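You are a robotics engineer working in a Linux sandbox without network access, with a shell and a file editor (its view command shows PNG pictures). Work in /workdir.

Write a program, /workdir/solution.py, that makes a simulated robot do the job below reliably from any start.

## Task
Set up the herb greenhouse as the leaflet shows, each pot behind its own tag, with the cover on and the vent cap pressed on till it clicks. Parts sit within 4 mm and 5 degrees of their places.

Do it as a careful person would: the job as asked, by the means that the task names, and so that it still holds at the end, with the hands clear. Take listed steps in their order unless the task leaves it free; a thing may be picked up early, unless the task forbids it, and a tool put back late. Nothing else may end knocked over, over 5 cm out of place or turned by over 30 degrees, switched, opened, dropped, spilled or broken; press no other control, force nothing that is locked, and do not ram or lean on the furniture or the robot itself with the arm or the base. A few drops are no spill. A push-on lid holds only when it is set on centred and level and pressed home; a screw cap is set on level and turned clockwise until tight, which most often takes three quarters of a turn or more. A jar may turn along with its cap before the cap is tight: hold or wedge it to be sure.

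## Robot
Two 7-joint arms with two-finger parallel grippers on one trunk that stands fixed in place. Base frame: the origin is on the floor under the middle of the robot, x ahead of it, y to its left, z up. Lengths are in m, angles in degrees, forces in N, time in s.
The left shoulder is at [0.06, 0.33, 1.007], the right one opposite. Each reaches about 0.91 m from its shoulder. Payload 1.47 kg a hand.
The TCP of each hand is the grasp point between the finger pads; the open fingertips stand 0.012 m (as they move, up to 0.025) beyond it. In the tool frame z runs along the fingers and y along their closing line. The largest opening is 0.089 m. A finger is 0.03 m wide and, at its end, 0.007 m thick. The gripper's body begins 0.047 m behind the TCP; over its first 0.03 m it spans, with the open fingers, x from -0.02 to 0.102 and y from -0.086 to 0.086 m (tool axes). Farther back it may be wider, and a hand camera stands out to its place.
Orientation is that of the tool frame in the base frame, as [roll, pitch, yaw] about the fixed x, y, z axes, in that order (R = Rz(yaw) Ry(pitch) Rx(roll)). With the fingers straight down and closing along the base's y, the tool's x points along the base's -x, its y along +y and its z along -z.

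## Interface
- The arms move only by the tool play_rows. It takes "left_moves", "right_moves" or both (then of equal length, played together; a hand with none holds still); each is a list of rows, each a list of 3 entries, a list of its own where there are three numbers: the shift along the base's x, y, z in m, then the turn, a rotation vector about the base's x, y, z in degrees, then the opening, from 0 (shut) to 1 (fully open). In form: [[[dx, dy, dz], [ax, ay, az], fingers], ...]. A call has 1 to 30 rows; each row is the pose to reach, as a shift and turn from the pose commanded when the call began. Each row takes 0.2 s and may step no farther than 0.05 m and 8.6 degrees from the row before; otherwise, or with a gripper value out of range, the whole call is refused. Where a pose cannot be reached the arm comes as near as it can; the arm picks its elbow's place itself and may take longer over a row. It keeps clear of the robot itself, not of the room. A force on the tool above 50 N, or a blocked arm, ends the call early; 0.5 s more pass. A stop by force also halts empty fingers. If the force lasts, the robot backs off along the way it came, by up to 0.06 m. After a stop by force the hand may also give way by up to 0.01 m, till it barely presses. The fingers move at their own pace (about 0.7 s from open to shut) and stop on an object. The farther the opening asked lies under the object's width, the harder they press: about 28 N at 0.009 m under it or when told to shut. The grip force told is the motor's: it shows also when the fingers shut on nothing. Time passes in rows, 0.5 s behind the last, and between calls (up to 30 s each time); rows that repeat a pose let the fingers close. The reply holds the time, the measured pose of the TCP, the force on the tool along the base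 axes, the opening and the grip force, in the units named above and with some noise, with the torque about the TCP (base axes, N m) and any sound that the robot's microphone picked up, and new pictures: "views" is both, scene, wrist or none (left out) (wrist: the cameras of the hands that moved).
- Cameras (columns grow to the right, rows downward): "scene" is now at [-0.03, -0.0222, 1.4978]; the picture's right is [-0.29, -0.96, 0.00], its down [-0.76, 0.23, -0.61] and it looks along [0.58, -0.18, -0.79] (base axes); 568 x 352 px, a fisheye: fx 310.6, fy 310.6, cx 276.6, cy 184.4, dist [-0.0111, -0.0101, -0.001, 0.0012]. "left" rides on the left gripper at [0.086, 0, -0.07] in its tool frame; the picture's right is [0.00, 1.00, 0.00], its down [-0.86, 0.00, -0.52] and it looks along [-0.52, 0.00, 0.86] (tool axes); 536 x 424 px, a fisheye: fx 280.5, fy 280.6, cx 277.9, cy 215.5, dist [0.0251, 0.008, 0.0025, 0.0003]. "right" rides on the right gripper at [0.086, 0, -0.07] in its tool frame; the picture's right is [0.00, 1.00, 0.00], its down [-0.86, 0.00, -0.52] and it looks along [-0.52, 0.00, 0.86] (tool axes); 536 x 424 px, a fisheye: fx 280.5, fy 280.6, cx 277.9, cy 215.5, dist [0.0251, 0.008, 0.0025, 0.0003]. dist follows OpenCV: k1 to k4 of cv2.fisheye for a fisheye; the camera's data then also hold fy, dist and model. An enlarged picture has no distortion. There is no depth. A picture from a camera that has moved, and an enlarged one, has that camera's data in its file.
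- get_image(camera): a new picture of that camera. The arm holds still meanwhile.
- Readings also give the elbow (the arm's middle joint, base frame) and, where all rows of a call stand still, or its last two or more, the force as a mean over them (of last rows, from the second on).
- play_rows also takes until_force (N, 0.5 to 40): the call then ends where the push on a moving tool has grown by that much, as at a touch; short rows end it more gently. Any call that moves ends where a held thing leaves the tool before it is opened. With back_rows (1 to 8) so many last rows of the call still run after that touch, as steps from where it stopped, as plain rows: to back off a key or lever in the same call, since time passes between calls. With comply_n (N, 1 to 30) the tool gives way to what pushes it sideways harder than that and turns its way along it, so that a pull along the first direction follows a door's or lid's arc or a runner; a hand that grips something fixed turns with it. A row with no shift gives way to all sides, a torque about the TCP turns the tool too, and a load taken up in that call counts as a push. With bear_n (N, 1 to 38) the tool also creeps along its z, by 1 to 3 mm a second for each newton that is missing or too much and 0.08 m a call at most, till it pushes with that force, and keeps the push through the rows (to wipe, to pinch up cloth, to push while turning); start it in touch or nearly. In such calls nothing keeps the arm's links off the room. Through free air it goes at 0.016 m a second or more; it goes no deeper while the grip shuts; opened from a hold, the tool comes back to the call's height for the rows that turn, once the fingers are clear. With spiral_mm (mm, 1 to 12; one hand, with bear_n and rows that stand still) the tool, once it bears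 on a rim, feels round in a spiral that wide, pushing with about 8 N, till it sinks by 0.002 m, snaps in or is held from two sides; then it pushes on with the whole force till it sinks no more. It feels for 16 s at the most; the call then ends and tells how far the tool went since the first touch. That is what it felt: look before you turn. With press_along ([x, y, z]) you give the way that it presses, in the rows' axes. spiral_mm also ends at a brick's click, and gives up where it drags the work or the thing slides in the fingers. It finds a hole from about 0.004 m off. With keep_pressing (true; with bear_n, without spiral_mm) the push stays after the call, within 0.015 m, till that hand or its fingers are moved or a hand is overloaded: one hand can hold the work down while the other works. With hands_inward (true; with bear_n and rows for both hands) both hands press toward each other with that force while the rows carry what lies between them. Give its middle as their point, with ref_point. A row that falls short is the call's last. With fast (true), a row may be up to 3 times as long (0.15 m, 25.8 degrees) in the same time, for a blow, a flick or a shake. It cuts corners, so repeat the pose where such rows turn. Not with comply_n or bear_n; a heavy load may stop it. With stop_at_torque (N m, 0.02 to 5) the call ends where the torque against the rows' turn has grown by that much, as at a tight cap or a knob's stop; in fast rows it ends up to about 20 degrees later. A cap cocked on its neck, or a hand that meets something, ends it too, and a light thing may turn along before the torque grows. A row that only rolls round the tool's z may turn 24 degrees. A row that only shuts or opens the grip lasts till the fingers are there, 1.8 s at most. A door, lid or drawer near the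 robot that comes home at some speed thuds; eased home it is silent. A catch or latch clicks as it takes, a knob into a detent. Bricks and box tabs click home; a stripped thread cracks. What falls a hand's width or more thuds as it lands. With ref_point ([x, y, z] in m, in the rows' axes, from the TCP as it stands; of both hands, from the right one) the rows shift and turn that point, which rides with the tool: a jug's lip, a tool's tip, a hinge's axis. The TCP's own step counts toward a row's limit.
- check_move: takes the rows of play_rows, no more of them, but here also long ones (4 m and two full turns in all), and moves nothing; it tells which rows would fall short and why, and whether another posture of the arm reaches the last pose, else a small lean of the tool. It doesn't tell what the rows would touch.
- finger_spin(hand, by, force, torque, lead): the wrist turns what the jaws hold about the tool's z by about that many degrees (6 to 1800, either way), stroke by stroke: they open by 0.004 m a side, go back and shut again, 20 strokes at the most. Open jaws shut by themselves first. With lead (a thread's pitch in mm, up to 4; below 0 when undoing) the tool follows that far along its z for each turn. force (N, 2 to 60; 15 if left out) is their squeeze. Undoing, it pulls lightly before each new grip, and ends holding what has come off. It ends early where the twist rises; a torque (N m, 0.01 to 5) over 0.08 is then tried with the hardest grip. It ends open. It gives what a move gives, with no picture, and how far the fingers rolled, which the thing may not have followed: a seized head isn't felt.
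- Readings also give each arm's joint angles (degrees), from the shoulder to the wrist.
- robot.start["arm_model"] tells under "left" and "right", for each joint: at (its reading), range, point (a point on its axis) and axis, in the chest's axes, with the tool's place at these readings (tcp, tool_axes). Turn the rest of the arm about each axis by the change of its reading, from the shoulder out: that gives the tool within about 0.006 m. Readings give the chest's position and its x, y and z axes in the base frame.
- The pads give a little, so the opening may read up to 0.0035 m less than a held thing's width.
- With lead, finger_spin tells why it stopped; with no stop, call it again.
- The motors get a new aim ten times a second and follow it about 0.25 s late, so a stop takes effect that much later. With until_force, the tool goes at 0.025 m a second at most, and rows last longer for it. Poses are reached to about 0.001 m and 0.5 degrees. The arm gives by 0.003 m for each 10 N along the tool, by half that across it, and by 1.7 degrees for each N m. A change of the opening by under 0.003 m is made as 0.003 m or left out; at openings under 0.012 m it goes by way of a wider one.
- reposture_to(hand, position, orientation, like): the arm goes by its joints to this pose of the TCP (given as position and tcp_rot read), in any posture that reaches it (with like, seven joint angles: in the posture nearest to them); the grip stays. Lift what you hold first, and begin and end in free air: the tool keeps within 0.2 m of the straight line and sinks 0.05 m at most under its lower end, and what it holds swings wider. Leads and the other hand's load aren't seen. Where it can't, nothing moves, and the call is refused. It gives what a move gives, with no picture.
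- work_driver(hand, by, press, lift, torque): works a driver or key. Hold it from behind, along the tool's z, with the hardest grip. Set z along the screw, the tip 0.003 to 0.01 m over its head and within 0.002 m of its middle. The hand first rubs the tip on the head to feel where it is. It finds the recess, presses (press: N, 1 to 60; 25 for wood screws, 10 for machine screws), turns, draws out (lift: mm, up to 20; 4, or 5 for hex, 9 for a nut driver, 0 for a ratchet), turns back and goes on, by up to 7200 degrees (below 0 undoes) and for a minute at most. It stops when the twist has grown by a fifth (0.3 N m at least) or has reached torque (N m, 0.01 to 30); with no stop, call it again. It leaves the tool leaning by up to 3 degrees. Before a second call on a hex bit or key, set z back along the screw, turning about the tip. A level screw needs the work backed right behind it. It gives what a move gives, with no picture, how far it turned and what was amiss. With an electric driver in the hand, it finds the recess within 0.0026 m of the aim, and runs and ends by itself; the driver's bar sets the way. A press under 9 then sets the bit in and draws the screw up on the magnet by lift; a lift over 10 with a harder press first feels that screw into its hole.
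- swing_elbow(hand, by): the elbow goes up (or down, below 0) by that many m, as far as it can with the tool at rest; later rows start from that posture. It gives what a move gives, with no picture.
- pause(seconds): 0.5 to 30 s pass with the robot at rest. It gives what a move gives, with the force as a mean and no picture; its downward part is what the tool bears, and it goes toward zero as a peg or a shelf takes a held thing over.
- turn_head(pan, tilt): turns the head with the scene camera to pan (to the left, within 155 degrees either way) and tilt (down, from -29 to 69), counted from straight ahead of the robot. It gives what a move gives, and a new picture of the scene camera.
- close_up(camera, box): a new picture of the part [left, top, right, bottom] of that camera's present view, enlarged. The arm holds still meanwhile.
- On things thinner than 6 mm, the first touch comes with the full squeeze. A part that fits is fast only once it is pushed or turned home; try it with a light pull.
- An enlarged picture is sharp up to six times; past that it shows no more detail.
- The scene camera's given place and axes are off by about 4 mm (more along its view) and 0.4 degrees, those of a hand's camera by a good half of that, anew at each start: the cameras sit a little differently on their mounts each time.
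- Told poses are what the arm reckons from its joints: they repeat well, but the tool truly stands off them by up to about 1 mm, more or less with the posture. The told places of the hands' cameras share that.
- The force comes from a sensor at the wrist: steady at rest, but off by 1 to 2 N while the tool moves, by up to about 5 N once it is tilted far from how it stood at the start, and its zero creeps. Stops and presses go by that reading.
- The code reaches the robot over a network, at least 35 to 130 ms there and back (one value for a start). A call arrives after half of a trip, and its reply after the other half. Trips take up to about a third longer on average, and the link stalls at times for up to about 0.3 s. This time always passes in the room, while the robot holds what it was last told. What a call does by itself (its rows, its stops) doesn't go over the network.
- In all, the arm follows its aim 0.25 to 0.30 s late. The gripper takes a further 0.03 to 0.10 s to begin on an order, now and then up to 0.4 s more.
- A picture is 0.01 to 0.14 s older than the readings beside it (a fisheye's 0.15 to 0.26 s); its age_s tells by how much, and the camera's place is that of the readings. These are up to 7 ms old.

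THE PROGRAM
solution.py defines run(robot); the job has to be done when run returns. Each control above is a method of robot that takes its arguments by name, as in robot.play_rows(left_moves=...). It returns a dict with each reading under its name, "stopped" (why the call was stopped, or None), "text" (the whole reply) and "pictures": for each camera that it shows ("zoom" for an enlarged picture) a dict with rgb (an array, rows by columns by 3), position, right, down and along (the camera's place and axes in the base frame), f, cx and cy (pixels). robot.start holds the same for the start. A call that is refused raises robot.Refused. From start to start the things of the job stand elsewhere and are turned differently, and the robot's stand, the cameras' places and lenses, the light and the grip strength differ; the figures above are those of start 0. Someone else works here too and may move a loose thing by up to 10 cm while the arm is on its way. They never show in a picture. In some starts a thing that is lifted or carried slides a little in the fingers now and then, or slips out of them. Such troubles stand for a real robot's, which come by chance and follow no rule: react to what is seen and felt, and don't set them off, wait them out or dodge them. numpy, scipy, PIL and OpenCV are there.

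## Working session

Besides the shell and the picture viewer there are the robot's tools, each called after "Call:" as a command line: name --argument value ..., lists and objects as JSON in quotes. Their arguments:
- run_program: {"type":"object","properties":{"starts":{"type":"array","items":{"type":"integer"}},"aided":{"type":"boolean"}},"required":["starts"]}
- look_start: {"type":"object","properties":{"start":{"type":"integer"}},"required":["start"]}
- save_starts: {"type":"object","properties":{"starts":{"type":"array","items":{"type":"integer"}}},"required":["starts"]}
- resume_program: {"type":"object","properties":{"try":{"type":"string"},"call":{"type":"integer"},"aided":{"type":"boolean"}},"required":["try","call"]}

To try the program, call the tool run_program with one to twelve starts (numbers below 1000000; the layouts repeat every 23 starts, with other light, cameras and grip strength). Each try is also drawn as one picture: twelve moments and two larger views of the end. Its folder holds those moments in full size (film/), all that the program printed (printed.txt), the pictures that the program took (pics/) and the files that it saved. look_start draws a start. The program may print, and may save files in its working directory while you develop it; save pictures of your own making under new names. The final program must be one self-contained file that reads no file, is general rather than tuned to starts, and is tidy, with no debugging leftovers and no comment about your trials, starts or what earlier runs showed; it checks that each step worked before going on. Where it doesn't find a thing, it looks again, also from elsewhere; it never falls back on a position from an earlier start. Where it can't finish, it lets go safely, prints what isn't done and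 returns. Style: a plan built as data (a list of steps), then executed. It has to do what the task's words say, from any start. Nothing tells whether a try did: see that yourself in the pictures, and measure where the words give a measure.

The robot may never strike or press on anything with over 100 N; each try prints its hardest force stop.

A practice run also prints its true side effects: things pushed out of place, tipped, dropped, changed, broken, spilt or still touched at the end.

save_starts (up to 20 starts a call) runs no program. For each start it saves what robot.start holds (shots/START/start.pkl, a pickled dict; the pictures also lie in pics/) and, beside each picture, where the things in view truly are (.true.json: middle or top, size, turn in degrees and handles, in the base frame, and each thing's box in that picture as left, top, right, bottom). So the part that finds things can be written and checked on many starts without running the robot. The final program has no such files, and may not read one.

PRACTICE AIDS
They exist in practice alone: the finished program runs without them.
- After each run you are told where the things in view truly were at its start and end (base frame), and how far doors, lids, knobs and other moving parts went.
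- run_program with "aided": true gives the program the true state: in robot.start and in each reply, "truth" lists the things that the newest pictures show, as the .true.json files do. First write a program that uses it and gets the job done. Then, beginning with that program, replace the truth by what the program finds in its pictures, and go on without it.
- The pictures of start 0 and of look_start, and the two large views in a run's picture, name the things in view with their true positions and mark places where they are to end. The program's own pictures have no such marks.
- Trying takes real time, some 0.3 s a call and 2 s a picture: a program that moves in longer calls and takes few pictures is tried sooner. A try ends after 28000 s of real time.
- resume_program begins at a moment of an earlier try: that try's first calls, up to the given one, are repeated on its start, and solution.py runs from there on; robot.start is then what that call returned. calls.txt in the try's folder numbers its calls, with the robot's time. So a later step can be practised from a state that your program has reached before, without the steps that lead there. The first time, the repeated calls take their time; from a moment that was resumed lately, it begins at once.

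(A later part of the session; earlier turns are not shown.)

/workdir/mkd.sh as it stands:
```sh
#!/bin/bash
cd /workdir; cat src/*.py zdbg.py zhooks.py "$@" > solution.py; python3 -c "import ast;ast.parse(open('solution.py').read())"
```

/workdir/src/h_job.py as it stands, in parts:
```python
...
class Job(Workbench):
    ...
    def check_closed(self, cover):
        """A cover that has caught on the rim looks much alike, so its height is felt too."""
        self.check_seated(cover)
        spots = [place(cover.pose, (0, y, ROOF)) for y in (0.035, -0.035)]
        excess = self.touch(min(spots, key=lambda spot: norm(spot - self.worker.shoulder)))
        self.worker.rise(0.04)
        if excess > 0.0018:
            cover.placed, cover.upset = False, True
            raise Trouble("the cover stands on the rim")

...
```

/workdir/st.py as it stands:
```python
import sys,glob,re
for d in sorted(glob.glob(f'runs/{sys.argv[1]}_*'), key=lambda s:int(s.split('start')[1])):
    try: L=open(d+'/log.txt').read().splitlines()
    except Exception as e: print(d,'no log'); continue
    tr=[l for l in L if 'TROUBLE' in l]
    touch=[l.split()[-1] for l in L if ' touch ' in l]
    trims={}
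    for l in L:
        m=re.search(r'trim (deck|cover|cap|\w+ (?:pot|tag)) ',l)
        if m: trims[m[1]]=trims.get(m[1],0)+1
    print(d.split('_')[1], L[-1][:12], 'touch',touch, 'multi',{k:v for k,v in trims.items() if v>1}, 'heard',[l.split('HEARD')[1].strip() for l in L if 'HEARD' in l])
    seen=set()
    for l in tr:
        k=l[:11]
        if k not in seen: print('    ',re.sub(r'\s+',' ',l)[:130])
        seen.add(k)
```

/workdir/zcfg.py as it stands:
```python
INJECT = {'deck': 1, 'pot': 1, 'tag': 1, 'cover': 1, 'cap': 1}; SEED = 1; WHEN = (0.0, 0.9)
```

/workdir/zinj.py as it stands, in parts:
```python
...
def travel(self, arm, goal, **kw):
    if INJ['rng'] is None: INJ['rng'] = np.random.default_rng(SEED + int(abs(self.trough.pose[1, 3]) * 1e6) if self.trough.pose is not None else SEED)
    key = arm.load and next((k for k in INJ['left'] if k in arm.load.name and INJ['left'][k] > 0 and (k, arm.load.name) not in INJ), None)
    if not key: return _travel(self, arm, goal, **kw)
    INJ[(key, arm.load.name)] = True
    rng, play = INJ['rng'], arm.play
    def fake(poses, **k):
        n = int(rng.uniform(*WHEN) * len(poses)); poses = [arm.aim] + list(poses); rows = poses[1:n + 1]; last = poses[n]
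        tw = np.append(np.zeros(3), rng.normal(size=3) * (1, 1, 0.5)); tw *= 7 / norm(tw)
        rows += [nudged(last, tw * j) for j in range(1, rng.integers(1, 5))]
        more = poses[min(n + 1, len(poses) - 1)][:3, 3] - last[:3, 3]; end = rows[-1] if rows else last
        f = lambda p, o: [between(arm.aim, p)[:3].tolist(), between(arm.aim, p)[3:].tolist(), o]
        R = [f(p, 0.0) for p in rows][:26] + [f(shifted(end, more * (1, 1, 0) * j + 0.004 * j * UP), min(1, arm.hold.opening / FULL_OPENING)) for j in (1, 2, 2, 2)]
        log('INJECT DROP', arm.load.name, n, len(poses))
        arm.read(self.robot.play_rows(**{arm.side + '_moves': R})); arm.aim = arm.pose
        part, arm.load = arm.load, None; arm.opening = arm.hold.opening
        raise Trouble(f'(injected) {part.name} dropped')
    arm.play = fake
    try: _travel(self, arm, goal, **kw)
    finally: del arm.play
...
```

```bash
cd /workdir; python3 st.py 036 | cut -c1-200; sed -n '/=== PUT/,$p' runs/036_start49/log.txt | grep -E "===|TAKE|let go|SET|trim " | cut -c1-160 | head -70
```

```text
start48 [233 401.1]  touch ['0.2', '0.3'] multi {} heard ['snap']
start49 [270 451.1]  touch ['1.2', '0.4'] multi {'deck': 6} heard ['snap']
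start50 [234 399.1]  touch ['0.4', '1.4'] multi {} heard ['snap']
start51 [228 406.4]  touch ['0.4', '0.4'] multi {} heard ['snap']
start52 [236 432.7]  touch ['-1.1', '-0.0'] multi {'deck': 2, 'cover': 2} heard ['snap']
start53 [228 401.9]  touch ['0.5', '0.4'] multi {} heard ['snap']
start54 [252 453.0]  touch ['0.8', '1.5'] multi {'cover': 2} heard ['snap']
     [ 98 193.4] TROUBLE in put the sage pot slipped out of the fingers
start55 [231 416.1]  touch ['0.6', '0.2'] multi {} heard ['snap']
[ 31  57.9] === PUT deck
[ 39  74.3]  TAKE deck seat 0.27 r [-266.4   20.     0.     0. ] -> [696.   -7.  793.7] y-10.7 t0.0
[ 50  97.7]  trim deck [0.84, 0.48, 0.66]
[ 54 101.8]  trim left [0.79, 0.39, 0.78] calls 4
[ 59 108.7]  trim deck [0.89, 0.84, 1.54]
[ 63 112.7]  trim left [0.91, 0.86, 1.18] calls 4
[ 68 119.3]  trim deck [0.61, 0.5, 0.9]
[ 68 119.3]  trim left [0.61, 0.5, 0.9] calls 0
[ 73 126.2]  trim deck [0.53, 0.99, 1.67]
[ 76 129.2]  trim left [0.67, 0.29, 0.24] calls 3
[ 81 135.8]  trim deck [0.88, 0.77, 1.18]
[ 85 139.8]  trim left [1.3, 0.79, 1.4] calls 4
[ 90 146.5]  trim deck [1.61, 0.55, 0.42]
[ 94 150.6]  trim left [1.19, 0.55, 0.7] calls 4
[ 95 153.1]  let go deck over seat [ 0.3 -0.4  1.4]
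[ 98 156.1] === PUT basil pot
[102 166.1]  TAKE basil pot seat 0.57 l [-60.  30.   0.   0.] -> [724.5  66.3 753.7] y-10.7 t0.0
[113 185.1]  trim basil pot [0.33, 0.32, 0.39]
[113 185.1]  trim left [0.33, 0.32, 0.39] calls 0
[114 189.9]  let go basil pot over seat [0.  0.2 3.7]
[117 192.9] === PUT chives pot
[119 196.6]  TAKE chives pot seat 0.26 l [15. 25.  0.  0.] -> [709.4  -8.8 753.7] y4.3 t0.0
[130 216.2]  trim chives pot [0.24, 0.38, 0.59]
[130 216.2]  trim left [0.24, 0.38, 0.59] calls 0
[131 221.0]  let go chives pot over seat [-0.1 -0.   4.4]
[134 224.0] === PUT sage pot
[136 227.6]  TAKE sage pot seat 0.72 l [-60.  25.   0.   0.] -> [694.7 -86.2 753.7] y-10.7 t0.0
[147 247.7]  trim sage pot [0.34, 0.95, 0.25]
[147 247.7]  trim left [0.34, 0.95, 0.25] calls 0
[148 252.5]  let go sage pot over seat [-0.   0.3  4.2]
[151 255.5] === PUT basil tag
[153 259.4]  TAKE basil tag seat 0.02 l [-1.5 20.   0.   0. ] -> [675.1  76.5 782.2] y-10.7 t0.0
[165 277.8]  trim basil tag [0.24, 0.21, 0.38]
[165 277.8]  trim left [0.24, 0.21, 0.38] calls 0
[166 281.4]  let go basil tag over seat [-0.1 -0.8 -0.6]
[169 284.5] === PUT chives tag
[171 287.6]  TAKE chives tag seat 0.14 l [-2.1 15.   0.   0. ] -> [659.6  -0.2 782.2] y-10.7 t0.0
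[183 306.4]  trim chives tag [0.9, 0.45, 0.16]
[185 308.4]  trim left [0.09, 0.24, 0.2] calls 2
[186 312.1]  let go chives tag over seat [ 0.   0.2 -0.7]
[189 315.1] === PUT sage tag
[191 318.6]  TAKE sage tag seat 0.09 l [-2.4 20.   0.   0. ] -> [645.3 -77.2 782.2] y-10.7 t0.0
[203 338.1]  trim sage tag [0.21, 0.4, 0.12]
[203 338.1]  trim left [0.21, 0.4, 0.12] calls 0
[204 341.5]  let go sage tag over seat [ 0.1 -0.5  0.2]
[207 344.5] === LOOK OVER
[213 344.5] === PUT cover
[219 360.8]  TAKE cover seat 0.09 r [-41.4  25.    0.    0. ] -> [696.3  -7.6 793.7] y-10.8 t0.0
[229 380.8]  trim cover [0.4, 0.49, 0.93]
[229 380.8]  trim left [0.4, 0.49, 0.93] calls 0
[230 383.2]  let go cover over seat [0.6 0.5 0.5]
[237 393.8] === PUT cap
[241 402.5]  TAKE cap seat 0.24 l [-60.  20.   0.   0.] -> [696.7  -7.4 883.7] y4.2 t0.0
[252 422.9]  trim cap [0.21, 0.39, 0.2]
[252 422.9]  trim left [0.21, 0.39, 0.2] calls 0
[253 425.0]  let go cap over seat [-0.4 -0.2  1.2]
[256 428.0] === PRESS
```

```bash
cd /workdir; sed -i 's/if excess > 0.0018:/if excess > 0.0023:/' src/h_job.py; echo "INJECT = {'deck': 1, 'pot': 1, 'tag': 1, 'cover': 1, 'cap': 1}; SEED = 7; WHEN = (0.0, 0.6)" > zcfg.py; sed -i "s/    key = arm.load and next((k for k in INJ\['left'\] if k in arm.load.name and INJ\['left'\]\[k\] > 0 and (k, arm.load.name) not in INJ), None)/    key = arm.load and next((k for k in INJ['left'] if k in arm.load.name and INJ['left'][k] > 0 and (k, arm.load.name) not in INJ), None)/" zinj.py; grep -n "left" zinj.py | cut -c1-150; ./mkd.sh zcfg.py zinj.py
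```

```text
3:INJ = dict(left=dict(INJECT), rng=None)
7:    key = arm.load and next((k for k in INJ['left'] if k in arm.load.name and INJ['left'][k] > 0 and (k, arm.load.name) not in INJ), None)
```

Call:
run_program --starts '[56,57,69,70,71,72]' --aided true

```text
start 56: the program ran to its end; ended at 694 s after 325 calls; force stops 0; side effects: none; picture: runs/037_start56/film.png
truly, at the start (base frame, m): herb trough middle [0.718, -0.049, 0.771], turned -105.0 degrees; pot deck middle [0.699, -0.315, 0.777], turned -5.0 degrees; basil pot middle [0.675, 0.19, 0.789], turned -90.0 degrees; basil tag middle [0.765, 0.29, 0.775], turned -90.0 degrees; chives pot middle [0.779, 0.205, 0.789], turned 24.0 degrees; chives tag middle [0.635, 0.29, 0.775], turned -90.0 degrees; sage pot middle [0.585, 0.19, 0.789], turned 10.0 degrees; sage tag middle [0.7, 0.29, 0.775], turned -90.0 degrees; clear cover middle [0.689, -0.445, 0.798], turned -5.0 degrees; vent cap middle [0.581, 0.278, 0.757], turned -159.0 degrees; right herb greenhouse board middle [0.694, -0.38, 0.751], turned -95.0 degrees; left herb greenhouse board middle [0.69, 0.235, 0.758], turned -90.0 degrees
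truly, at the end (base frame, m): herb trough middle [0.718, -0.049, 0.771], turned -105.0 degrees; pot deck middle [0.718, -0.05, 0.805], turned -105.0 degrees; basil pot middle [0.752, 0.022, 0.793], turned -88.0 degrees; basil tag middle [0.586, 0.191, 0.751], turned 180.0 degrees; chives pot middle [0.732, -0.053, 0.793], turned -9.0 degrees; chives tag middle [0.635, 0.29, 0.775], turned -90.0 degrees; sage pot middle [0.711, -0.129, 0.793], turned 82.0 degrees; sage tag middle [0.7, 0.29, 0.775], turned -90.0 degrees; clear cover middle [0.689, -0.445, 0.798], turned -5.0 degrees; vent cap middle [0.581, 0.278, 0.757], turned -159.0 degrees; right herb greenhouse board middle [0.694, -0.38, 0.751], turned -95.0 degrees
lay the deck in the trough: (injected) deck dropped
hang the basil pot in its hole: (injected) basil pot dropped
hang the chives pot in its hole: the chives pot slipped out of the fingers
hang the chives pot in its hole: (injected) chives pot dropped
hang the sage pot in its hole: (injected) sage pot dropped
stick the basil tag in its slot: (injected) basil tag dropped
stick the basil tag in its slot: the right arm fell short of its aim (out of reach)
stick the basil tag in its slot: the right arm fell short of its aim (out of reach)
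stick the basil tag in its slot: the right arm fell short of its aim (out of reach)
stick the basil tag in its slot: the right arm fell short of its aim (out of reach)
stick the basil tag in its slot: the right arm fell short of its aim (out of reach)
stick the basil tag in its slot: the right arm fell short of its aim (out of reach)
stick the basil tag in its slot: the right arm fell short of its aim (out of reach)
stick the basil tag in its slot: the right arm fell short of its aim (out of reach)
Not done: stick the basil tag in its slot; stick the chives tag in its slot; stick the sage tag in its slot; look over the pots and tags; put the cover on; set the cap on the vent; press the cap till it clicks
calls 325 time 694.1

start 57: the program ran to its end; ended at 956 s after 441 calls; force stops 0; side effects: hp pot2 on the floor; picture: runs/037_start57/film.png
truly, at the start (base frame, m): herb trough middle [0.719, 0.108, 0.771], turned -98.0 degrees; pot deck middle [0.676, -0.139, 0.777], turned 1.0 degrees; basil pot middle [0.673, 0.341, 0.789], turned -89.0 degrees; basil tag middle [0.762, 0.443, 0.775], turned -89.0 degrees; chives pot middle [0.763, 0.343, 0.789], turned -39.0 degrees; chives tag middle [0.632, 0.441, 0.775], turned -89.0 degrees; sage pot middle [0.583, 0.331, 0.789], turned 7.0 degrees; sage tag middle [0.697, 0.442, 0.775], turned -89.0 degrees; clear cover middle [0.678, -0.27, 0.798], turned 1.0 degrees; vent cap middle [0.571, 0.44, 0.757], turned -89.0 degrees; right herb greenhouse board middle [0.677, -0.204, 0.751], turned -89.0 degrees
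truly, at the end (base frame, m): herb trough middle [0.719, 0.108, 0.771], turned -98.0 degrees; pot deck middle [0.719, 0.109, 0.805], turned -98.0 degrees; basil pot middle [0.744, 0.184, 0.793], turned -89.0 degrees; basil tag middle [0.762, 0.443, 0.775], turned -89.0 degrees; chives pot middle [0.734, 0.108, 0.793], turned -25.0 degrees; chives tag middle [0.632, 0.441, 0.775], turned -89.0 degrees; sage pot middle [0.696, -0.229, 0.039], turned 123.0 degrees; sage tag middle [0.697, 0.442, 0.775], turned -89.0 degrees; clear cover middle [0.678, -0.27, 0.798], turned 1.0 degrees; vent cap middle [0.571, 0.44, 0.757], turned -89.0 degrees; left herb greenhouse board middle [0.687, 0.387, 0.758], turned -89.0 degrees
lay the deck in the trough: (injected) deck dropped
hang the basil pot in its hole: (injected) basil pot dropped
hang the chives pot in its hole: (injected) chives pot dropped
hang the sage pot in its hole: (injected) sage pot dropped
hang the sage pot in its hole: the sage pot is nowhere to be seen
hang the sage pot in its hole: the sage pot is nowhere to be seen
hang the sage pot in its hole: the sage pot is nowhere to be seen
hang the sage pot in its hole: the sage pot is nowhere to be seen
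hang the sage pot in its hole: the sage pot is nowhere to be seen
hang the sage pot in its hole: the sage pot is nowhere to be seen
hang the sage pot in its hole: the sage pot is nowhere to be seen
hang the sage pot in its hole: the sage pot is nowhere to be seen
Not done: hang the sage pot in its hole; stick the basil tag in its slot; stick the chives tag in its slot; stick the sage tag in its slot; look over the pots and tags; put the cover on; set the cap on the vent; press the cap till it clicks
calls 441 time 955.9

start 69: the program ran to its end; ended at 969 s after 438 calls; force stops 0; side effects: hp pot2 on the floor; picture: runs/037_start69/film.png
truly, at the start (base frame, m): herb trough middle [0.725, 0.005, 0.771], turned -96.0 degrees; pot deck middle [0.669, -0.237, 0.777], turned 2.0 degrees; basil pot middle [0.675, 0.24, 0.789], turned -90.0 degrees; basil tag middle [0.766, 0.34, 0.775], turned -90.0 degrees; chives pot middle [0.765, 0.24, 0.789], turned -40.0 degrees; chives tag middle [0.636, 0.34, 0.775], turned -90.0 degrees; sage pot middle [0.565, 0.239, 0.789], turned -156.0 degrees; sage tag middle [0.701, 0.34, 0.775], turned -90.0 degrees; clear cover middle [0.675, -0.368, 0.798], turned 2.0 degrees; vent cap middle [0.575, 0.34, 0.757], turned -90.0 degrees; right herb greenhouse board middle [0.672, -0.302, 0.751], turned -88.0 degrees
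truly, at the end (base frame, m): herb trough middle [0.725, 0.005, 0.771], turned -96.0 degrees; pot deck middle [0.726, 0.006, 0.805], turned -96.0 degrees; basil pot middle [0.749, 0.081, 0.793], turned 86.0 degrees; basil tag middle [0.766, 0.34, 0.775], turned -90.0 degrees; chives pot middle [0.741, 0.005, 0.793], turned -39.0 degrees; chives tag middle [0.636, 0.34, 0.775], turned -90.0 degrees; sage pot middle [0.039, 0.606, 0.026], turned 160.0 degrees; sage tag middle [0.701, 0.34, 0.775], turned -90.0 degrees; clear cover middle [0.675, -0.368, 0.798], turned 2.0 degrees; vent cap middle [0.575, 0.34, 0.757], turned -90.0 degrees; right herb greenhouse board middle [0.672, -0.302, 0.751], turned -88.0 degrees
lay the deck in the trough: (injected) deck dropped
hang the basil pot in its hole: (injected) basil pot dropped
hang the chives pot in its hole: (injected) chives pot dropped
hang the sage pot in its hole: (injected) sage pot dropped
hang the sage pot in its hole: the sage pot is nowhere to be seen
hang the sage pot in its hole: the sage pot is nowhere to be seen
hang the sage pot in its hole: the sage pot is nowhere to be seen
hang the sage pot in its hole: the sage pot is nowhere to be seen
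hang the sage pot in its hole: the sage pot is nowhere to be seen
hang the sage pot in its hole: the sage pot is nowhere to be seen
hang the sage pot in its hole: the sage pot is nowhere to be seen
hang the sage pot in its hole: the sage pot is nowhere to be seen
Not done: hang the sage pot in its hole; stick the basil tag in its slot; stick the chives tag in its slot; stick the sage tag in its slot; look over the pots and tags; put the cover on; set the cap on the vent; press the cap till it clicks
calls 438 time 968.9

start 70: the program ran to its end; ended at 882 s after 430 calls; force stops 0; side effects: hp pot2 on the floor; picture: runs/037_start70/film.png
truly, at the start (base frame, m): herb trough middle [0.714, 0.098, 0.771], turned -86.0 degrees; pot deck middle [0.705, -0.159, 0.777], turned 0.0 degrees; basil pot middle [0.665, 0.344, 0.789], turned -92.0 degrees; basil tag middle [0.76, 0.44, 0.775], turned -92.0 degrees; chives pot middle [0.755, 0.34, 0.789], turned -42.0 degrees; chives tag middle [0.63, 0.445, 0.775], turned -92.0 degrees; sage pot middle [0.576, 0.347, 0.789], turned 8.0 degrees; sage tag middle [0.695, 0.443, 0.775], turned -92.0 degrees; clear cover middle [0.706, -0.29, 0.798], turned 0.0 degrees; vent cap middle [0.569, 0.447, 0.757], turned -92.0 degrees; left herb greenhouse board middle [0.682, 0.388, 0.758], turned -92.0 degrees
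truly, at the end (base frame, m): herb trough middle [0.714, 0.098, 0.771], turned -86.0 degrees; pot deck middle [0.714, 0.099, 0.805], turned -86.0 degrees; basil pot middle [0.722, 0.177, 0.793], turned -85.0 degrees; basil tag middle [0.76, 0.44, 0.775], turned -92.0 degrees; chives pot middle [0.728, 0.1, 0.793], turned -40.0 degrees; chives tag middle [0.63, 0.445, 0.775], turned -92.0 degrees; sage pot middle [0.391, 0.361, 0.026], turned -26.0 degrees; sage tag middle [0.695, 0.443, 0.775], turned -92.0 degrees; clear cover middle [0.706, -0.29, 0.798], turned 0.0 degrees; vent cap middle [0.569, 0.447, 0.757], turned -92.0 degrees; left herb greenhouse board middle [0.682, 0.388, 0.758], turned -92.0 degrees
lay the deck in the trough: (injected) deck dropped
lay the deck in the trough: the deck does not sit in its place
hang the basil pot in its hole: (injected) basil pot dropped
hang the chives pot in its hole: (injected) chives pot dropped
hang the sage pot in its hole: (injected) sage pot dropped
hang the sage pot in its hole: the sage pot is nowhere to be seen
hang the sage pot in its hole: the sage pot is nowhere to be seen
hang the sage pot in its hole: the sage pot is nowhere to be seen
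hang the sage pot in its hole: the sage pot is nowhere to be seen
hang the sage pot in its hole: the sage pot is nowhere to be seen
hang the sage pot in its hole: the sage pot is nowhere to be seen
hang the sage pot in its hole: the sage pot is nowhere to be seen
hang the sage pot in its hole: the sage pot is nowhere to be seen
Not done: hang the sage pot in its hole; stick the basil tag in its slot; stick the chives tag in its slot; stick the sage tag in its slot; look over the pots and tags; put the cover on; set the cap on the vent; press the cap till it clicks
calls 430 time 881.5

start 71: the program ran to its end; ended at 860 s after 408 calls; force stops 0; side effects: hp pot2 on the floor; picture: runs/037_start71/film.png
truly, at the start (base frame, m): herb trough middle [0.693, 0.056, 0.771], turned -100.0 degrees; pot deck middle [0.706, -0.203, 0.777], turned -2.0 degrees; basil pot middle [0.675, 0.29, 0.789], turned -90.0 degrees; basil tag middle [0.765, 0.39, 0.775], turned -90.0 degrees; chives pot middle [0.76, 0.275, 0.789], turned -4.0 degrees; chives tag middle [0.635, 0.39, 0.775], turned -90.0 degrees; sage pot middle [0.585, 0.29, 0.789], turned 10.0 degrees; sage tag middle [0.7, 0.39, 0.775], turned -90.0 degrees; clear cover middle [0.702, -0.334, 0.798], turned -2.0 degrees; vent cap middle [0.575, 0.39, 0.757], turned -90.0 degrees
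truly, at the end (base frame, m): herb trough middle [0.693, 0.055, 0.771], turned -100.0 degrees; pot deck middle [0.693, 0.055, 0.805], turned -99.0 degrees; basil pot middle [0.72, 0.13, 0.793], turned 153.0 degrees; basil tag middle [0.765, 0.39, 0.775], turned -90.0 degrees; chives pot middle [0.708, 0.053, 0.793], turned -3.0 degrees; chives tag middle [0.635, 0.39, 0.775], turned -90.0 degrees; sage pot middle [0.522, -0.212, 0.039], turned 46.0 degrees; sage tag middle [0.7, 0.39, 0.775], turned -90.0 degrees; clear cover middle [0.702, -0.334, 0.798], turned -2.0 degrees; vent cap middle [0.575, 0.39, 0.757], turned -90.0 degrees; left herb greenhouse board middle [0.69, 0.335, 0.758], turned -90.0 degrees
lay the deck in the trough: (injected) deck dropped
hang the basil pot in its hole: (injected) basil pot dropped
hang the chives pot in its hole: (injected) chives pot dropped
hang the sage pot in its hole: (injected) sage pot dropped
hang the sage pot in its hole: the sage pot is nowhere to be seen
hang the sage pot in its hole: the sage pot is nowhere to be seen
hang the sage pot in its hole: the sage pot is nowhere to be seen
hang the sage pot in its hole: the sage pot is nowhere to be seen
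hang the sage pot in its hole: the sage pot is nowhere to be seen
hang the sage pot in its hole: the sage pot is nowhere to be seen
hang the sage pot in its hole: the sage pot is nowhere to be seen
hang the sage pot in its hole: the sage pot is nowhere to be seen
Not done: hang the sage pot in its hole; stick the basil tag in its slot; stick the chives tag in its slot; stick the sage tag in its slot; look over the pots and tags; put the cover on; set the cap on the vent; press the cap till it clicks
calls 408 time 859.7

start 72: the program ran to its end; ended at 471 s after 225 calls; force stops 0; side effects: none; picture: runs/037_start72/film.png
truly, at the start (base frame, m): herb trough middle [0.696, -0.007, 0.771], turned -101.0 degrees; pot deck middle [0.676, -0.257, 0.777], turned 4.0 degrees; basil pot middle [0.677, 0.241, 0.789], turned -92.0 degrees; basil tag middle [0.771, 0.338, 0.775], turned -92.0 degrees; chives pot middle [0.767, 0.238, 0.789], turned -42.0 degrees; chives tag middle [0.641, 0.342, 0.775], turned -92.0 degrees; sage pot middle [0.587, 0.244, 0.789], turned 8.0 degrees; sage tag middle [0.706, 0.34, 0.775], turned -92.0 degrees; clear cover middle [0.684, -0.388, 0.798], turned 4.0 degrees; vent cap middle [0.58, 0.344, 0.757], turned -92.0 degrees
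truly, at the end (base frame, m): herb trough middle [0.696, -0.007, 0.771], turned -101.0 degrees; pot deck middle [0.696, -0.006, 0.805], turned -101.0 degrees; basil pot middle [0.724, 0.069, 0.793], turned -92.0 degrees; basil tag middle [0.771, 0.338, 0.775], turned -92.0 degrees; chives pot middle [0.774, 0.147, 0.766], turned -78.0 degrees; chives tag middle [0.641, 0.342, 0.775], turned -92.0 degrees; sage pot middle [0.587, 0.244, 0.789], turned 8.0 degrees; sage tag middle [0.706, 0.34, 0.775], turned -92.0 degrees; clear cover middle [0.684, -0.388, 0.798], turned 4.0 degrees; vent cap middle [0.58, 0.344, 0.757], turned -92.0 degrees; right herb greenhouse board middle [0.68, -0.322, 0.751], turned -86.0 degrees
lay the deck in the trough: (injected) deck dropped
hang the basil pot in its hole: the basil pot is no longer where it was
hang the basil pot in its hole: (injected) basil pot dropped
hang the chives pot in its hole: (injected) chives pot dropped
hang the chives pot in its hole: no hand can get at the chives pot
hang the chives pot in its hole: no hand can get at the chives pot
hang the chives pot in its hole: no hand can get at the chives pot
hang the chives pot in its hole: no hand can get at the chives pot
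hang the chives pot in its hole: no hand can get at the chives pot
hang the chives pot in its hole: no hand can get at the chives pot
hang the chives pot in its hole: no hand can get at the chives pot
hang the chives pot in its hole: no hand can get at the chives pot
Not done: hang the chives pot in its hole; hang the sage pot in its hole; stick the basil tag in its slot; stick the chives tag in its slot; stick the sage tag in its slot; look over the pots and tags; put the cover on; set the cap on the vent; press the cap till it clicks
calls 225 time 470.6
```

```bash
cd /workdir; for s in 57 69 70 71; do echo == $s; sed -n '/=== PUT sage pot/,$p' runs/037_start$s/log.txt | head -24 | grep -vE "search|take|check" | cut -c1-190 | tail -14; done
```

```text
== 57
[174 400.1]  TAKE sage pot seat 0.57 l [60. 30.  0.  0.] -> [722.9  30.  753.7] y-23.0 t0.0
[175 403.9]   . l play 14 [581.2 327.5 864.1] w 0.0742 g 0.0 F [-0.1 -0.6  0.5] [  0  13   9 124 -47  42 104]  
[177 407.6]  . l play 15 [581.1 326.  813. ] w 0.0742 g 0.1 F [ 0.1 -0.4  0.5] [  1  19   7 124 -54  38 112]  
[178 409.4]  . l play 2 [580.9 326.1 813.1] w 0.0536 g 25.6 F [ 0.  -0.6  0.5] [  2  19   7 124 -54  38 112]  
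[179 411.0]  . l play 5 [580.8 326.1 842.9] w 0.0536 g 25.9 F [-0.1 -0.4 -0.1] [  1  15   8 124 -50  41 107]  
[179 411.0]  INJECT DROP sage pot 3 18
[180 413.0]  . l play 7 [616.8 217.3 862.3] w 0.0745 g 0.0 F [-0.1 -0.4  0.6] [  7  23  15 109 -47  52 108]  
[180 413.0]  TROUBLE in put (injected) sage pot dropped
[180 413.0] === RECOVER
[181 414.6]  . l play 5 [616.8 217.5 882.2] w 0.0745 g 0.0 F [ 0.  -0.4  0. ] [  7  21  16 109 -45  53 106]  HEARD thud, thud
[181 414.6] === PUT sage pot
[182 418.5]  . l play 16 [700.8 115.1 936.1] w 0.0889 g 0.0 F [-0.1 -0.2  0.2] [-12  30  36  96 -29  36  18]  
[184 421.1]  . l play 9 [614.7 222.6 906.7] w 0.0889 g 0.0 F [ 0.  -0.3  0.3] [-29  16  42 117 -18  37  12]  
[186 424.4]  . l play 8 [573.8 159.7 989.6] w 0.0889 g 0.0 F [ 0.  -0.4 -0.2] [-29  -6  48 130   1  25   8]  
== 69
[173 403.3]  TAKE sage pot seat 0.38 r [45. 25.  0.  0.] -> [732.  -73.9 753.7] y-6.2 t0.0
[174 405.7]   . r play 7 [560.9 236.3 863.1] w 0.074 g 0.0 F [ 0.6  0.4 -0.5] [ 31  51  27  73 -35  38  22]  
[176 409.3]  . r play 14 [561.2 235.1 813.5] w 0.074 g 0.1 F [ 0.5  0.4 -0.7] [ 32  55  25  74 -36  33  24]  
[177 410.8]  . r play 2 [561.1 235.3 813.7] w 0.0533 g 27.4 F [ 0.4  0.3 -0.4] [ 32  55  25  73 -36  34  24]  
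[178 412.4]  . r play 5 [560.9 235.2 843.6] w 0.0533 g 27.7 F [ 0.5  0.4 -1.3] [ 31  52  26  73 -34  36  22]  
[178 412.4]  INJECT DROP sage pot 1 19
[179 414.3]  . r play 6 [577.9 192.3 852.8] w 0.074 g 0.1 F [ 0.4  0.5 -0.5] [ 18  51  36  80 -32  35  11]  
[179 414.3]  TROUBLE in put (injected) sage pot dropped
[179 414.3] === RECOVER
[180 415.9]  . r play 5 [578.7 191.8 873.3] w 0.074 g 0.1 F [ 0.5  0.5 -0.5] [ 18  49  37  79 -30  37  10]  HEARD thud, thud
[180 415.9] === PUT sage pot
[181 419.0]  . r play 12 [711.   -3.  939.1] w 0.0887 g 0.0 F [ 0.8  0.2 -0.6] [  6  40  29  80 -26  42  14]  
[183 422.1]  . r play 11 [571.3 189.  909.6] w 0.0887 g 0.0 F [ 0.6  0.1 -0.4] [ 23  46  33  74 -31  48  16]  
[185 425.5]  . r play 8 [495.7 212.1 989.4] w 0.0887 g 0.0 F [ 1.2  0.4 -0.7] [ 22  26  34  97 -35  29  30]  
== 70
[164 335.5]   . l play 14 [573.2 351.5 863.6] w 0.0741 g 0.1 F [-0.2 -0.2 -0.5] [ -2  12  -8 124  39  42 -98]  
[166 339.0]  . l play 14 [572.9 351.5 813.6] w 0.0741 g 0.0 F [-0.1 -0.2 -0.5] [  -3   18   -6  125   45   36 -105]  
[167 340.4]  . l play 2 [572.9 351.6 813.7] w 0.0537 g 23.2 F [ 0.  -0.3 -0.5] [  -3   18   -6  125   45   36 -105]  
[168 341.9]  . l play 5 [572.7 351.5 843.7] w 0.0537 g 22.6 F [ 0.  -0.2 -1.2] [  -2   14   -7  124   41   40 -101]  
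[168 341.9]  INJECT DROP sage pot 4 18
[169 344.7]  . l play 11 [625.  238.6 872.5] w 0.0745 g 0.1 F [-0.7 -0.1 -0.5] [  7  31  -5  91  23  68 -70]  
[169 344.7]  TROUBLE in put (injected) sage pot dropped
[169 344.7] === RECOVER
[170 346.3]  . l play 5 [624.8 238.8 892.9] w 0.0745 g 0.0 F [-0.6  0.  -0.6] [  6  29  -5  90  22  70 -69]  HEARD thud
[170 346.3] === PUT sage pot
[171 349.3]  . l play 12 [711.   99.  938.8] w 0.0887 g 0.1 F [ 0.3 -0.7 -0.1] [ 33  32 -17  86  13  44  -8]  
[173 352.1]  . l play 10 [616.1 237.7 929.6] w 0.0887 g 0.1 F [ 0.5 -0.5  0.1] [ 32  11 -24 116   7  40  -5]  
[175 355.3]  . l play 8 [ 582.6  314.3 1008.9] w 0.0887 g 0.1 F [ 0.7 -0.7 -0.2] [ 28 -12 -27 136   0  20  -9]  
[177 359.1]  . l play 9 [ 559.1  176.  1009.1] w 0.0887 g 0.1 F [ 0.6 -0.7 -0.3] [ 24 -11  -7 136 -16  21  21]  
== 71
[142 290.4]   . l play 12 [582.3 287.4 863.3] w 0.0744 g 0.1 F [-0.2  0.8 -0.9] [ 11  11   0 128 -49  33  95]  
[144 294.2]  . l play 15 [581.  286.5 812.3] w 0.0744 g 0.1 F [-0.3  0.9 -1. ] [ 12  18  -3 127 -56  28 104]  
[145 295.6]  . l play 2 [581.  286.4 812.5] w 0.0536 g 28.0 F [-0.3  0.7 -1. ] [ 12  18  -3 127 -56  28 104]  
[146 297.3]  . l play 5 [580.8 286.5 842.3] w 0.0536 g 27.5 F [-0.4  0.9 -1.5] [ 12  13  -1 128 -52  31  98]  
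[146 297.3]  INJECT DROP sage pot 7 18
[147 300.3]  . l play 11 [631.6  64.4 895.5] w 0.0744 g 0.1 F [-0.4  0.6 -0.9] [ 27  30   8  94 -41  56  97]  HEARD thud
[147 300.3]  TROUBLE in put (injected) sage pot dropped
[147 300.3] === RECOVER
[148 302.0]  . l play 5 [631.4  65.  915.8] w 0.0744 g 0.0 F [-0.4  0.7 -0.8] [ 27  28   8  93 -40  58  96]  HEARD thud
[148 302.0] === PUT sage pot
[149 305.5]  . l play 14 [660.6  67.9 936. ] w 0.0883 g 0.0 F [-0.5  0.1  0.2] [ -5  23  31 107 -26  24  18]  
[151 308.0]  . l play 8 [629.6  68.6 965.3] w 0.0883 g 0.1 F [-0.4  0.1  0.4] [ -5  24  35  96 -18  51  10]  
[153 311.4]  . l play 8 [ 587.6   87.2 1043.4] w 0.0883 g 0.1 F [-0.6 -0.1  0.7] [-15  -3  39 122   4  26  -3]  
[155 315.1]  . l play 8 [ 681.1  121.1 1049.6] w 0.0883 g 0.1 F [-0.5  0.1  0.5] [ -7  28  34  76 -16  66   2]  
```

```bash
cd /workdir; for f in runs/0[23]*/log.txt; do grep -H -B2 -m3 "left the tool" $f | grep -v INJECT | grep "left the tool" | cut -c1-120; done | head -50; grep -l "slipped" runs/0[23]*/printed.txt | wc -l; ls runs/0[23]*/printed.txt | wc -l; grep -h slipped runs/0[23]*/printed.txt | sed 's/.*: //' | sort | uniq -c
```

```text
runs/021_start3/log.txt:[139 274.1]  . l play 29 [690.1 225.6 901.4] w 0.0 g 17.5 F [-0.6  0.4 -0.2] [ -5  24  17 104 -1
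runs/021_start4/log.txt:[ 57 118.2]   . l play 5 [769.5 249.8 842.3] w 0.0232 g 23.2 F [-0.8  0.7  0.3] [  9  41  -1  87
runs/021_start4/log.txt:[168 325.1]   . r play 5 [ 684.7 -390.   889.7] w 0.0 g 21.7 F [ 0.  -0.3 -0.6] [-40  37  35  91
runs/021_start6/log.txt:[ 58 119.1]  . l play 22 [748.5 200.8 906.4] w 0.0 g 21.2 F [0.2 0.8 0.3] [ 12  34   1  88 -20  
runs/022_start0/log.txt:[ 44  90.3]  . l play 11 [714.2 125.1 907.8] w 0.0 g 22.5 F [-0.3 -0.1 -0.5] [-12  36  32  91  -
runs/023_start3/log.txt:[146 276.6]  . r play 28 [ 682.5 -361.6 1041.4] w 0.0 g 20.5 F [-0.9  0.1 -0.5] [  0  13   1  95
runs/023_start4/log.txt:[ 88 167.6]  . l play 16 [719.5 238.5 864.6] w 0.0 g 19.8 F [-1.   0.8 -0.9] [ 21  32 -14  98   
runs/023_start7/log.txt:[145 267.2]  . r play 18 [ 697.  -267.7  915.2] w 0.0 g 19.6 F [0.7 0.1 0. ] [  5  22   4 104 -2
runs/025_start10/log.txt:[ 88 171.3]  . l play 15 [743.9 223.7 853.6] w 0.0 g 23.4 F [0.4 0.3 0. ] [ 18  38 -11  91   8 
runs/025_start10/log.txt:[148 302.4]  . r play 22 [628.5 110.7 847.1] w 0.0 g 21.3 F [0.  0.3 0.3] [ 39  71   5  25 -13 
runs/025_start10/log.txt:[162 335.9]  . r play 2 [626.8  45.1 768.4] w 0.0 g 21.0 F [0.1 0.1 1.9] [ 49  48 -15  87 -19  
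runs/025_start9/log.txt:[ 59 121.5]  . l play 5 [766.  324.9 843.6] w 0.0213 g 16.0 F [0.5 0.1 0.2] [ 12  41 -11  88 -13
runs/030_start23/log.txt:[100 191.1]  . r play 18 [632.9  54.5 883.4] w 0.0 g 21.3 F [-1.1  0.9  0.1] [  5  38  34  95 -
runs/031_start31/log.txt:[104 203.4]  . r play 18 [608.6 123.5 861.8] w 0.0 g 17.5 F [0.  0.2 0.7] [  1  49  45  90 -29 
runs/031_start31/log.txt:[137 267.0]  . l play 16 [713.5 175.2 878.7] w 0.0 g 21.9 F [-0.4  0.8 -0.3] [ 12  32   3  95 -
runs/036_start54/log.txt:[ 98 193.4]  . r play 19 [610.1 118.1 863.6] w 0.0 g 18.7 F [ 0.1 -0.4  0. ] [ 13  43  32  89 -
runs/037_start56/log.txt:[114 235.2]  . l play 5 [773.8 206.6 843.5] w 0.0221 g 27.3 F [-0.3  0.7  1. ] [ 13  42  -5  86
13
67
      1 the basil pot slipped out of the fingers
      4 the basil tag slipped out of the fingers
      4 the chives pot slipped out of the fingers
      3 the cover slipped out of the fingers
      3 the sage pot slipped out of the fingers
      1 the sage tag slipped out of the fingers
```

```bash
cd /workdir; for r in 022_start0 025_start9 030_start23 031_start31 036_start54 037_start56; do echo == $r; n=$(grep -n -m1 "left the tool" runs/$r/log.txt | cut -d: -f1); sed -n "1,${n}p" runs/$r/log.txt | grep TAKE | tail -1 | cut -c1-120; sed -n "$((n-2)),${n}p" runs/$r/log.txt | cut -c1-75; grep -m1 -h "slipped" runs/$r/calls.txt | head -1; sed -n "$n,\$p" runs/$r/log.txt | grep -m3 -E "closer|search .*pot 0\.[6-9]|search .*pot 1" | cut -c1-140; done; grep -h -o "stopped in row.*left the tool.*" runs/036_start54/* 2>/dev/null | head -3
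```

```text
== 022_start0
[ 38  76.8]  TAKE basil pot 0.19 l [-60.  25.   0.] -> [746.8  80.7 751.3] y8.9 t0.0
[ 43  88.0]  take basil pot sup 0.92 seen 1.00 moved [-0.3  0.2  0.5  0.   
[ 43  88.0]     check sup 1.00 seen 1.00
[ 44  90.3]  . l play 11 [714.2 125.1 907.8] w 0.0 g 22.5 F [-0.3 -0.1 -0.5
[ 47  94.6]  search basil pot 0.94 rest 3 [714.6 154.9 767.5] y54.5 t83.4 | err [-1.   0.4 -3. ] yaw 0.0 true tilt 75
[ 51 101.4]   search basil pot 0.83 rest 3 [714.4 157.  768.6] y73.5 t75.4 | err [0.6 1.3 3.5] yaw 0.0 true tilt 75
[ 51 101.4]   search basil pot 0.97 rest 3 [714.6 154.3 769. ] y45.0 t78.7 | err [-0.1 -0.8  1.7] yaw 0.0 true tilt 75
== 025_start9
[ 54 110.5]  TAKE chives pot seat 0.06 l [30. 25.  0.  0.] -> [738.2  93.7 751.8] y-7.1 t0.0
[ 57 117.8]  . l play 15 [766.1 325.5 813.3] w 0.0745 g 0.0 F [0.2 0.6 0.1]
[ 58 119.8]  . l play 2 [766.4 325.1 813.8] w 0.0535 g 25.8 F [-0.1  0.9  2
[ 59 121.5]  . l play 5 [766.  324.9 843.6] w 0.0213 g 16.0 F [0.5 0.1 0.2]
[ 64 129.7]  search chives pot 1.00 rest 0 [770.  327.6 750.1] y0.0 t0.0 | err [ 0.  -0.4  0.1] yaw 0.0 true tilt 0
[ 68 135.7]   search chives pot 1.00 rest 0 [770.  327.4 750.1] y0.0 t0.0 | err [-0.  -0.6  0.1] yaw 0.0 true tilt 0
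[ 68 135.7]   search chives pot 0.99 rest 6 [769.9 327.7 750.4] y4.3 t0.8 | err [-0.3 -0.8  0.4] yaw 0.0 true tilt 0
== 030_start23
[ 94 179.7]  TAKE sage pot seat 0.45 r [45. 25.  0.  0.] -> [730.4 -74.2 750.9] y-6.0 t0.0
[ 98 187.2]  . r play 2 [561.7 234.4 813.3] w 0.0532 g 27.3 F [-1.   0.7  0
[ 99 188.8]  . r play 5 [561.6 234.4 843.7] w 0.0532 g 27.7 F [-1.   0.6 -0
[100 191.1]  . r play 18 [632.9  54.5 883.4] w 0.0 g 21.3 F [-1.1  0.9  0.1
[105 197.4]  search sage pot 0.88 rest 3 [615.5 110.6 760.2] y147.3 t74.4 | err [ 0.5 -1.7  4.7] yaw 0.0 true tilt 77
[109 203.4]   search sage pot 0.93 rest 3 [615.7 111.6 760.6] y101.9 t78.4 | err [ 0.1 -0.5  2.4] yaw 0.0 true tilt 77
[109 203.4]   search sage pot 0.89 rest 3 [615.3 110.7 759.1] y141.9 t76.4 | err [-0.  -1.5  2.2] yaw 0.0 true tilt 77
== 031_start31
[ 98 192.1]  TAKE sage pot seat 0.51 r [75. 30.  0.  0.] -> [750.6 -90.3 753.7] y-25.2 t0.0
[102 200.2]  . r play 2 [565.9 218.7 813.5] w 0.0531 g 28.4 F [0.  0.1 0.6]
[103 201.8]  . r play 5 [566.  218.4 843.5] w 0.0531 g 28.1 F [ 0.   0.2 -0
[104 203.4]  . r play 18 [608.6 123.5 861.8] w 0.0 g 17.5 F [0.  0.2 0.7] [
[109 210.8]  search sage pot 0.97 rest 0 [581.1 188.  750. ] y0.0 t0.0 | err [-0.9 -0.   0. ] yaw 0.0 true tilt 0
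[113 216.9]   search sage pot 0.90 rest 6 [581.1 189.  751.2] y178.8 t1.6 | err [-0.6 -0.   1.1] yaw 0.0 true tilt 0
[113 216.9]   search sage pot 1.00 rest 8 [582.3 187.3 751. ] y179.8 t0.8 | err [-0.2 -0.6  1. ] yaw 0.0 true tilt 0
== 036_start54
[ 92 182.1]  TAKE sage pot seat 0.38 r [45. 25.  0.  0.] -> [751.7 -90.4 753.7] y4.8 t0.0
[ 96 190.0]  . r play 2 [563.3 220.3 814.7] w 0.0532 g 23.0 F [-0.7 -0.9  2
[ 97 191.6]  . r play 5 [563.1 219.9 844.9] w 0.0532 g 23.8 F [-0.3 -0.4 -0
[ 98 193.4]  . r play 19 [610.1 118.1 863.6] w 0.0 g 18.7 F [ 0.1 -0.4  0. 
[103 200.4]  search sage pot 0.97 rest 0 [580.8 187.5 750. ] y0.0 t0.0 | err [-0.2  0.5  0. ] yaw 0.0 true tilt 0
[107 206.6]   search sage pot 0.91 rest 6 [581.3 187.7 751.1] y37.3 t0.8 | err [0.3 0.2 1.1] yaw 0.0 true tilt 0
[107 206.6]   search sage pot 1.00 rest 8 [582.8 186.5 751.9] y-178.8 t1.4 | err [ 0.9 -0.2  1.9] yaw 0.0 true tilt 0
== 037_start56
[109 226.1]  TAKE chives pot seat 0.27 l [-15.  25.   0.   0.] -> [732.3 -52.9 753.7] y0.0 t0.0
[112 232.3]  . l play 15 [773.7 206.3 812.2] w 0.0736 g 0.1 F [-0.3  0.1  0
[113 233.7]  . l play 2 [773.7 206.4 812.5] w 0.0532 g 28.0 F [-0.4  0.   0
[114 235.2]  . l play 5 [773.8 206.6 843.5] w 0.0221 g 27.3 F [-0.3  0.7  1
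[120 244.3]  search chives pot 1.00 rest 0 [777.9 207.8 750. ] y0.0 t0.0 | err [-0.1  0.8  0. ] yaw 0.0 true tilt 0
[124 250.2]   search chives pot 0.96 rest 0 [777.7 207.3 750. ] y0.0 t0.0 | err [-0.3  0.3  0. ] yaw 0.0 true tilt 0
[124 250.2]   search chives pot 1.00 rest 0 [777.4 207.6 750. ] y0.0 t0.0 | err [-0.6  0.6  0. ] yaw 0.0 true tilt 0
stopped in row 6 (right hand): the held thing left the tool; the comma 
```

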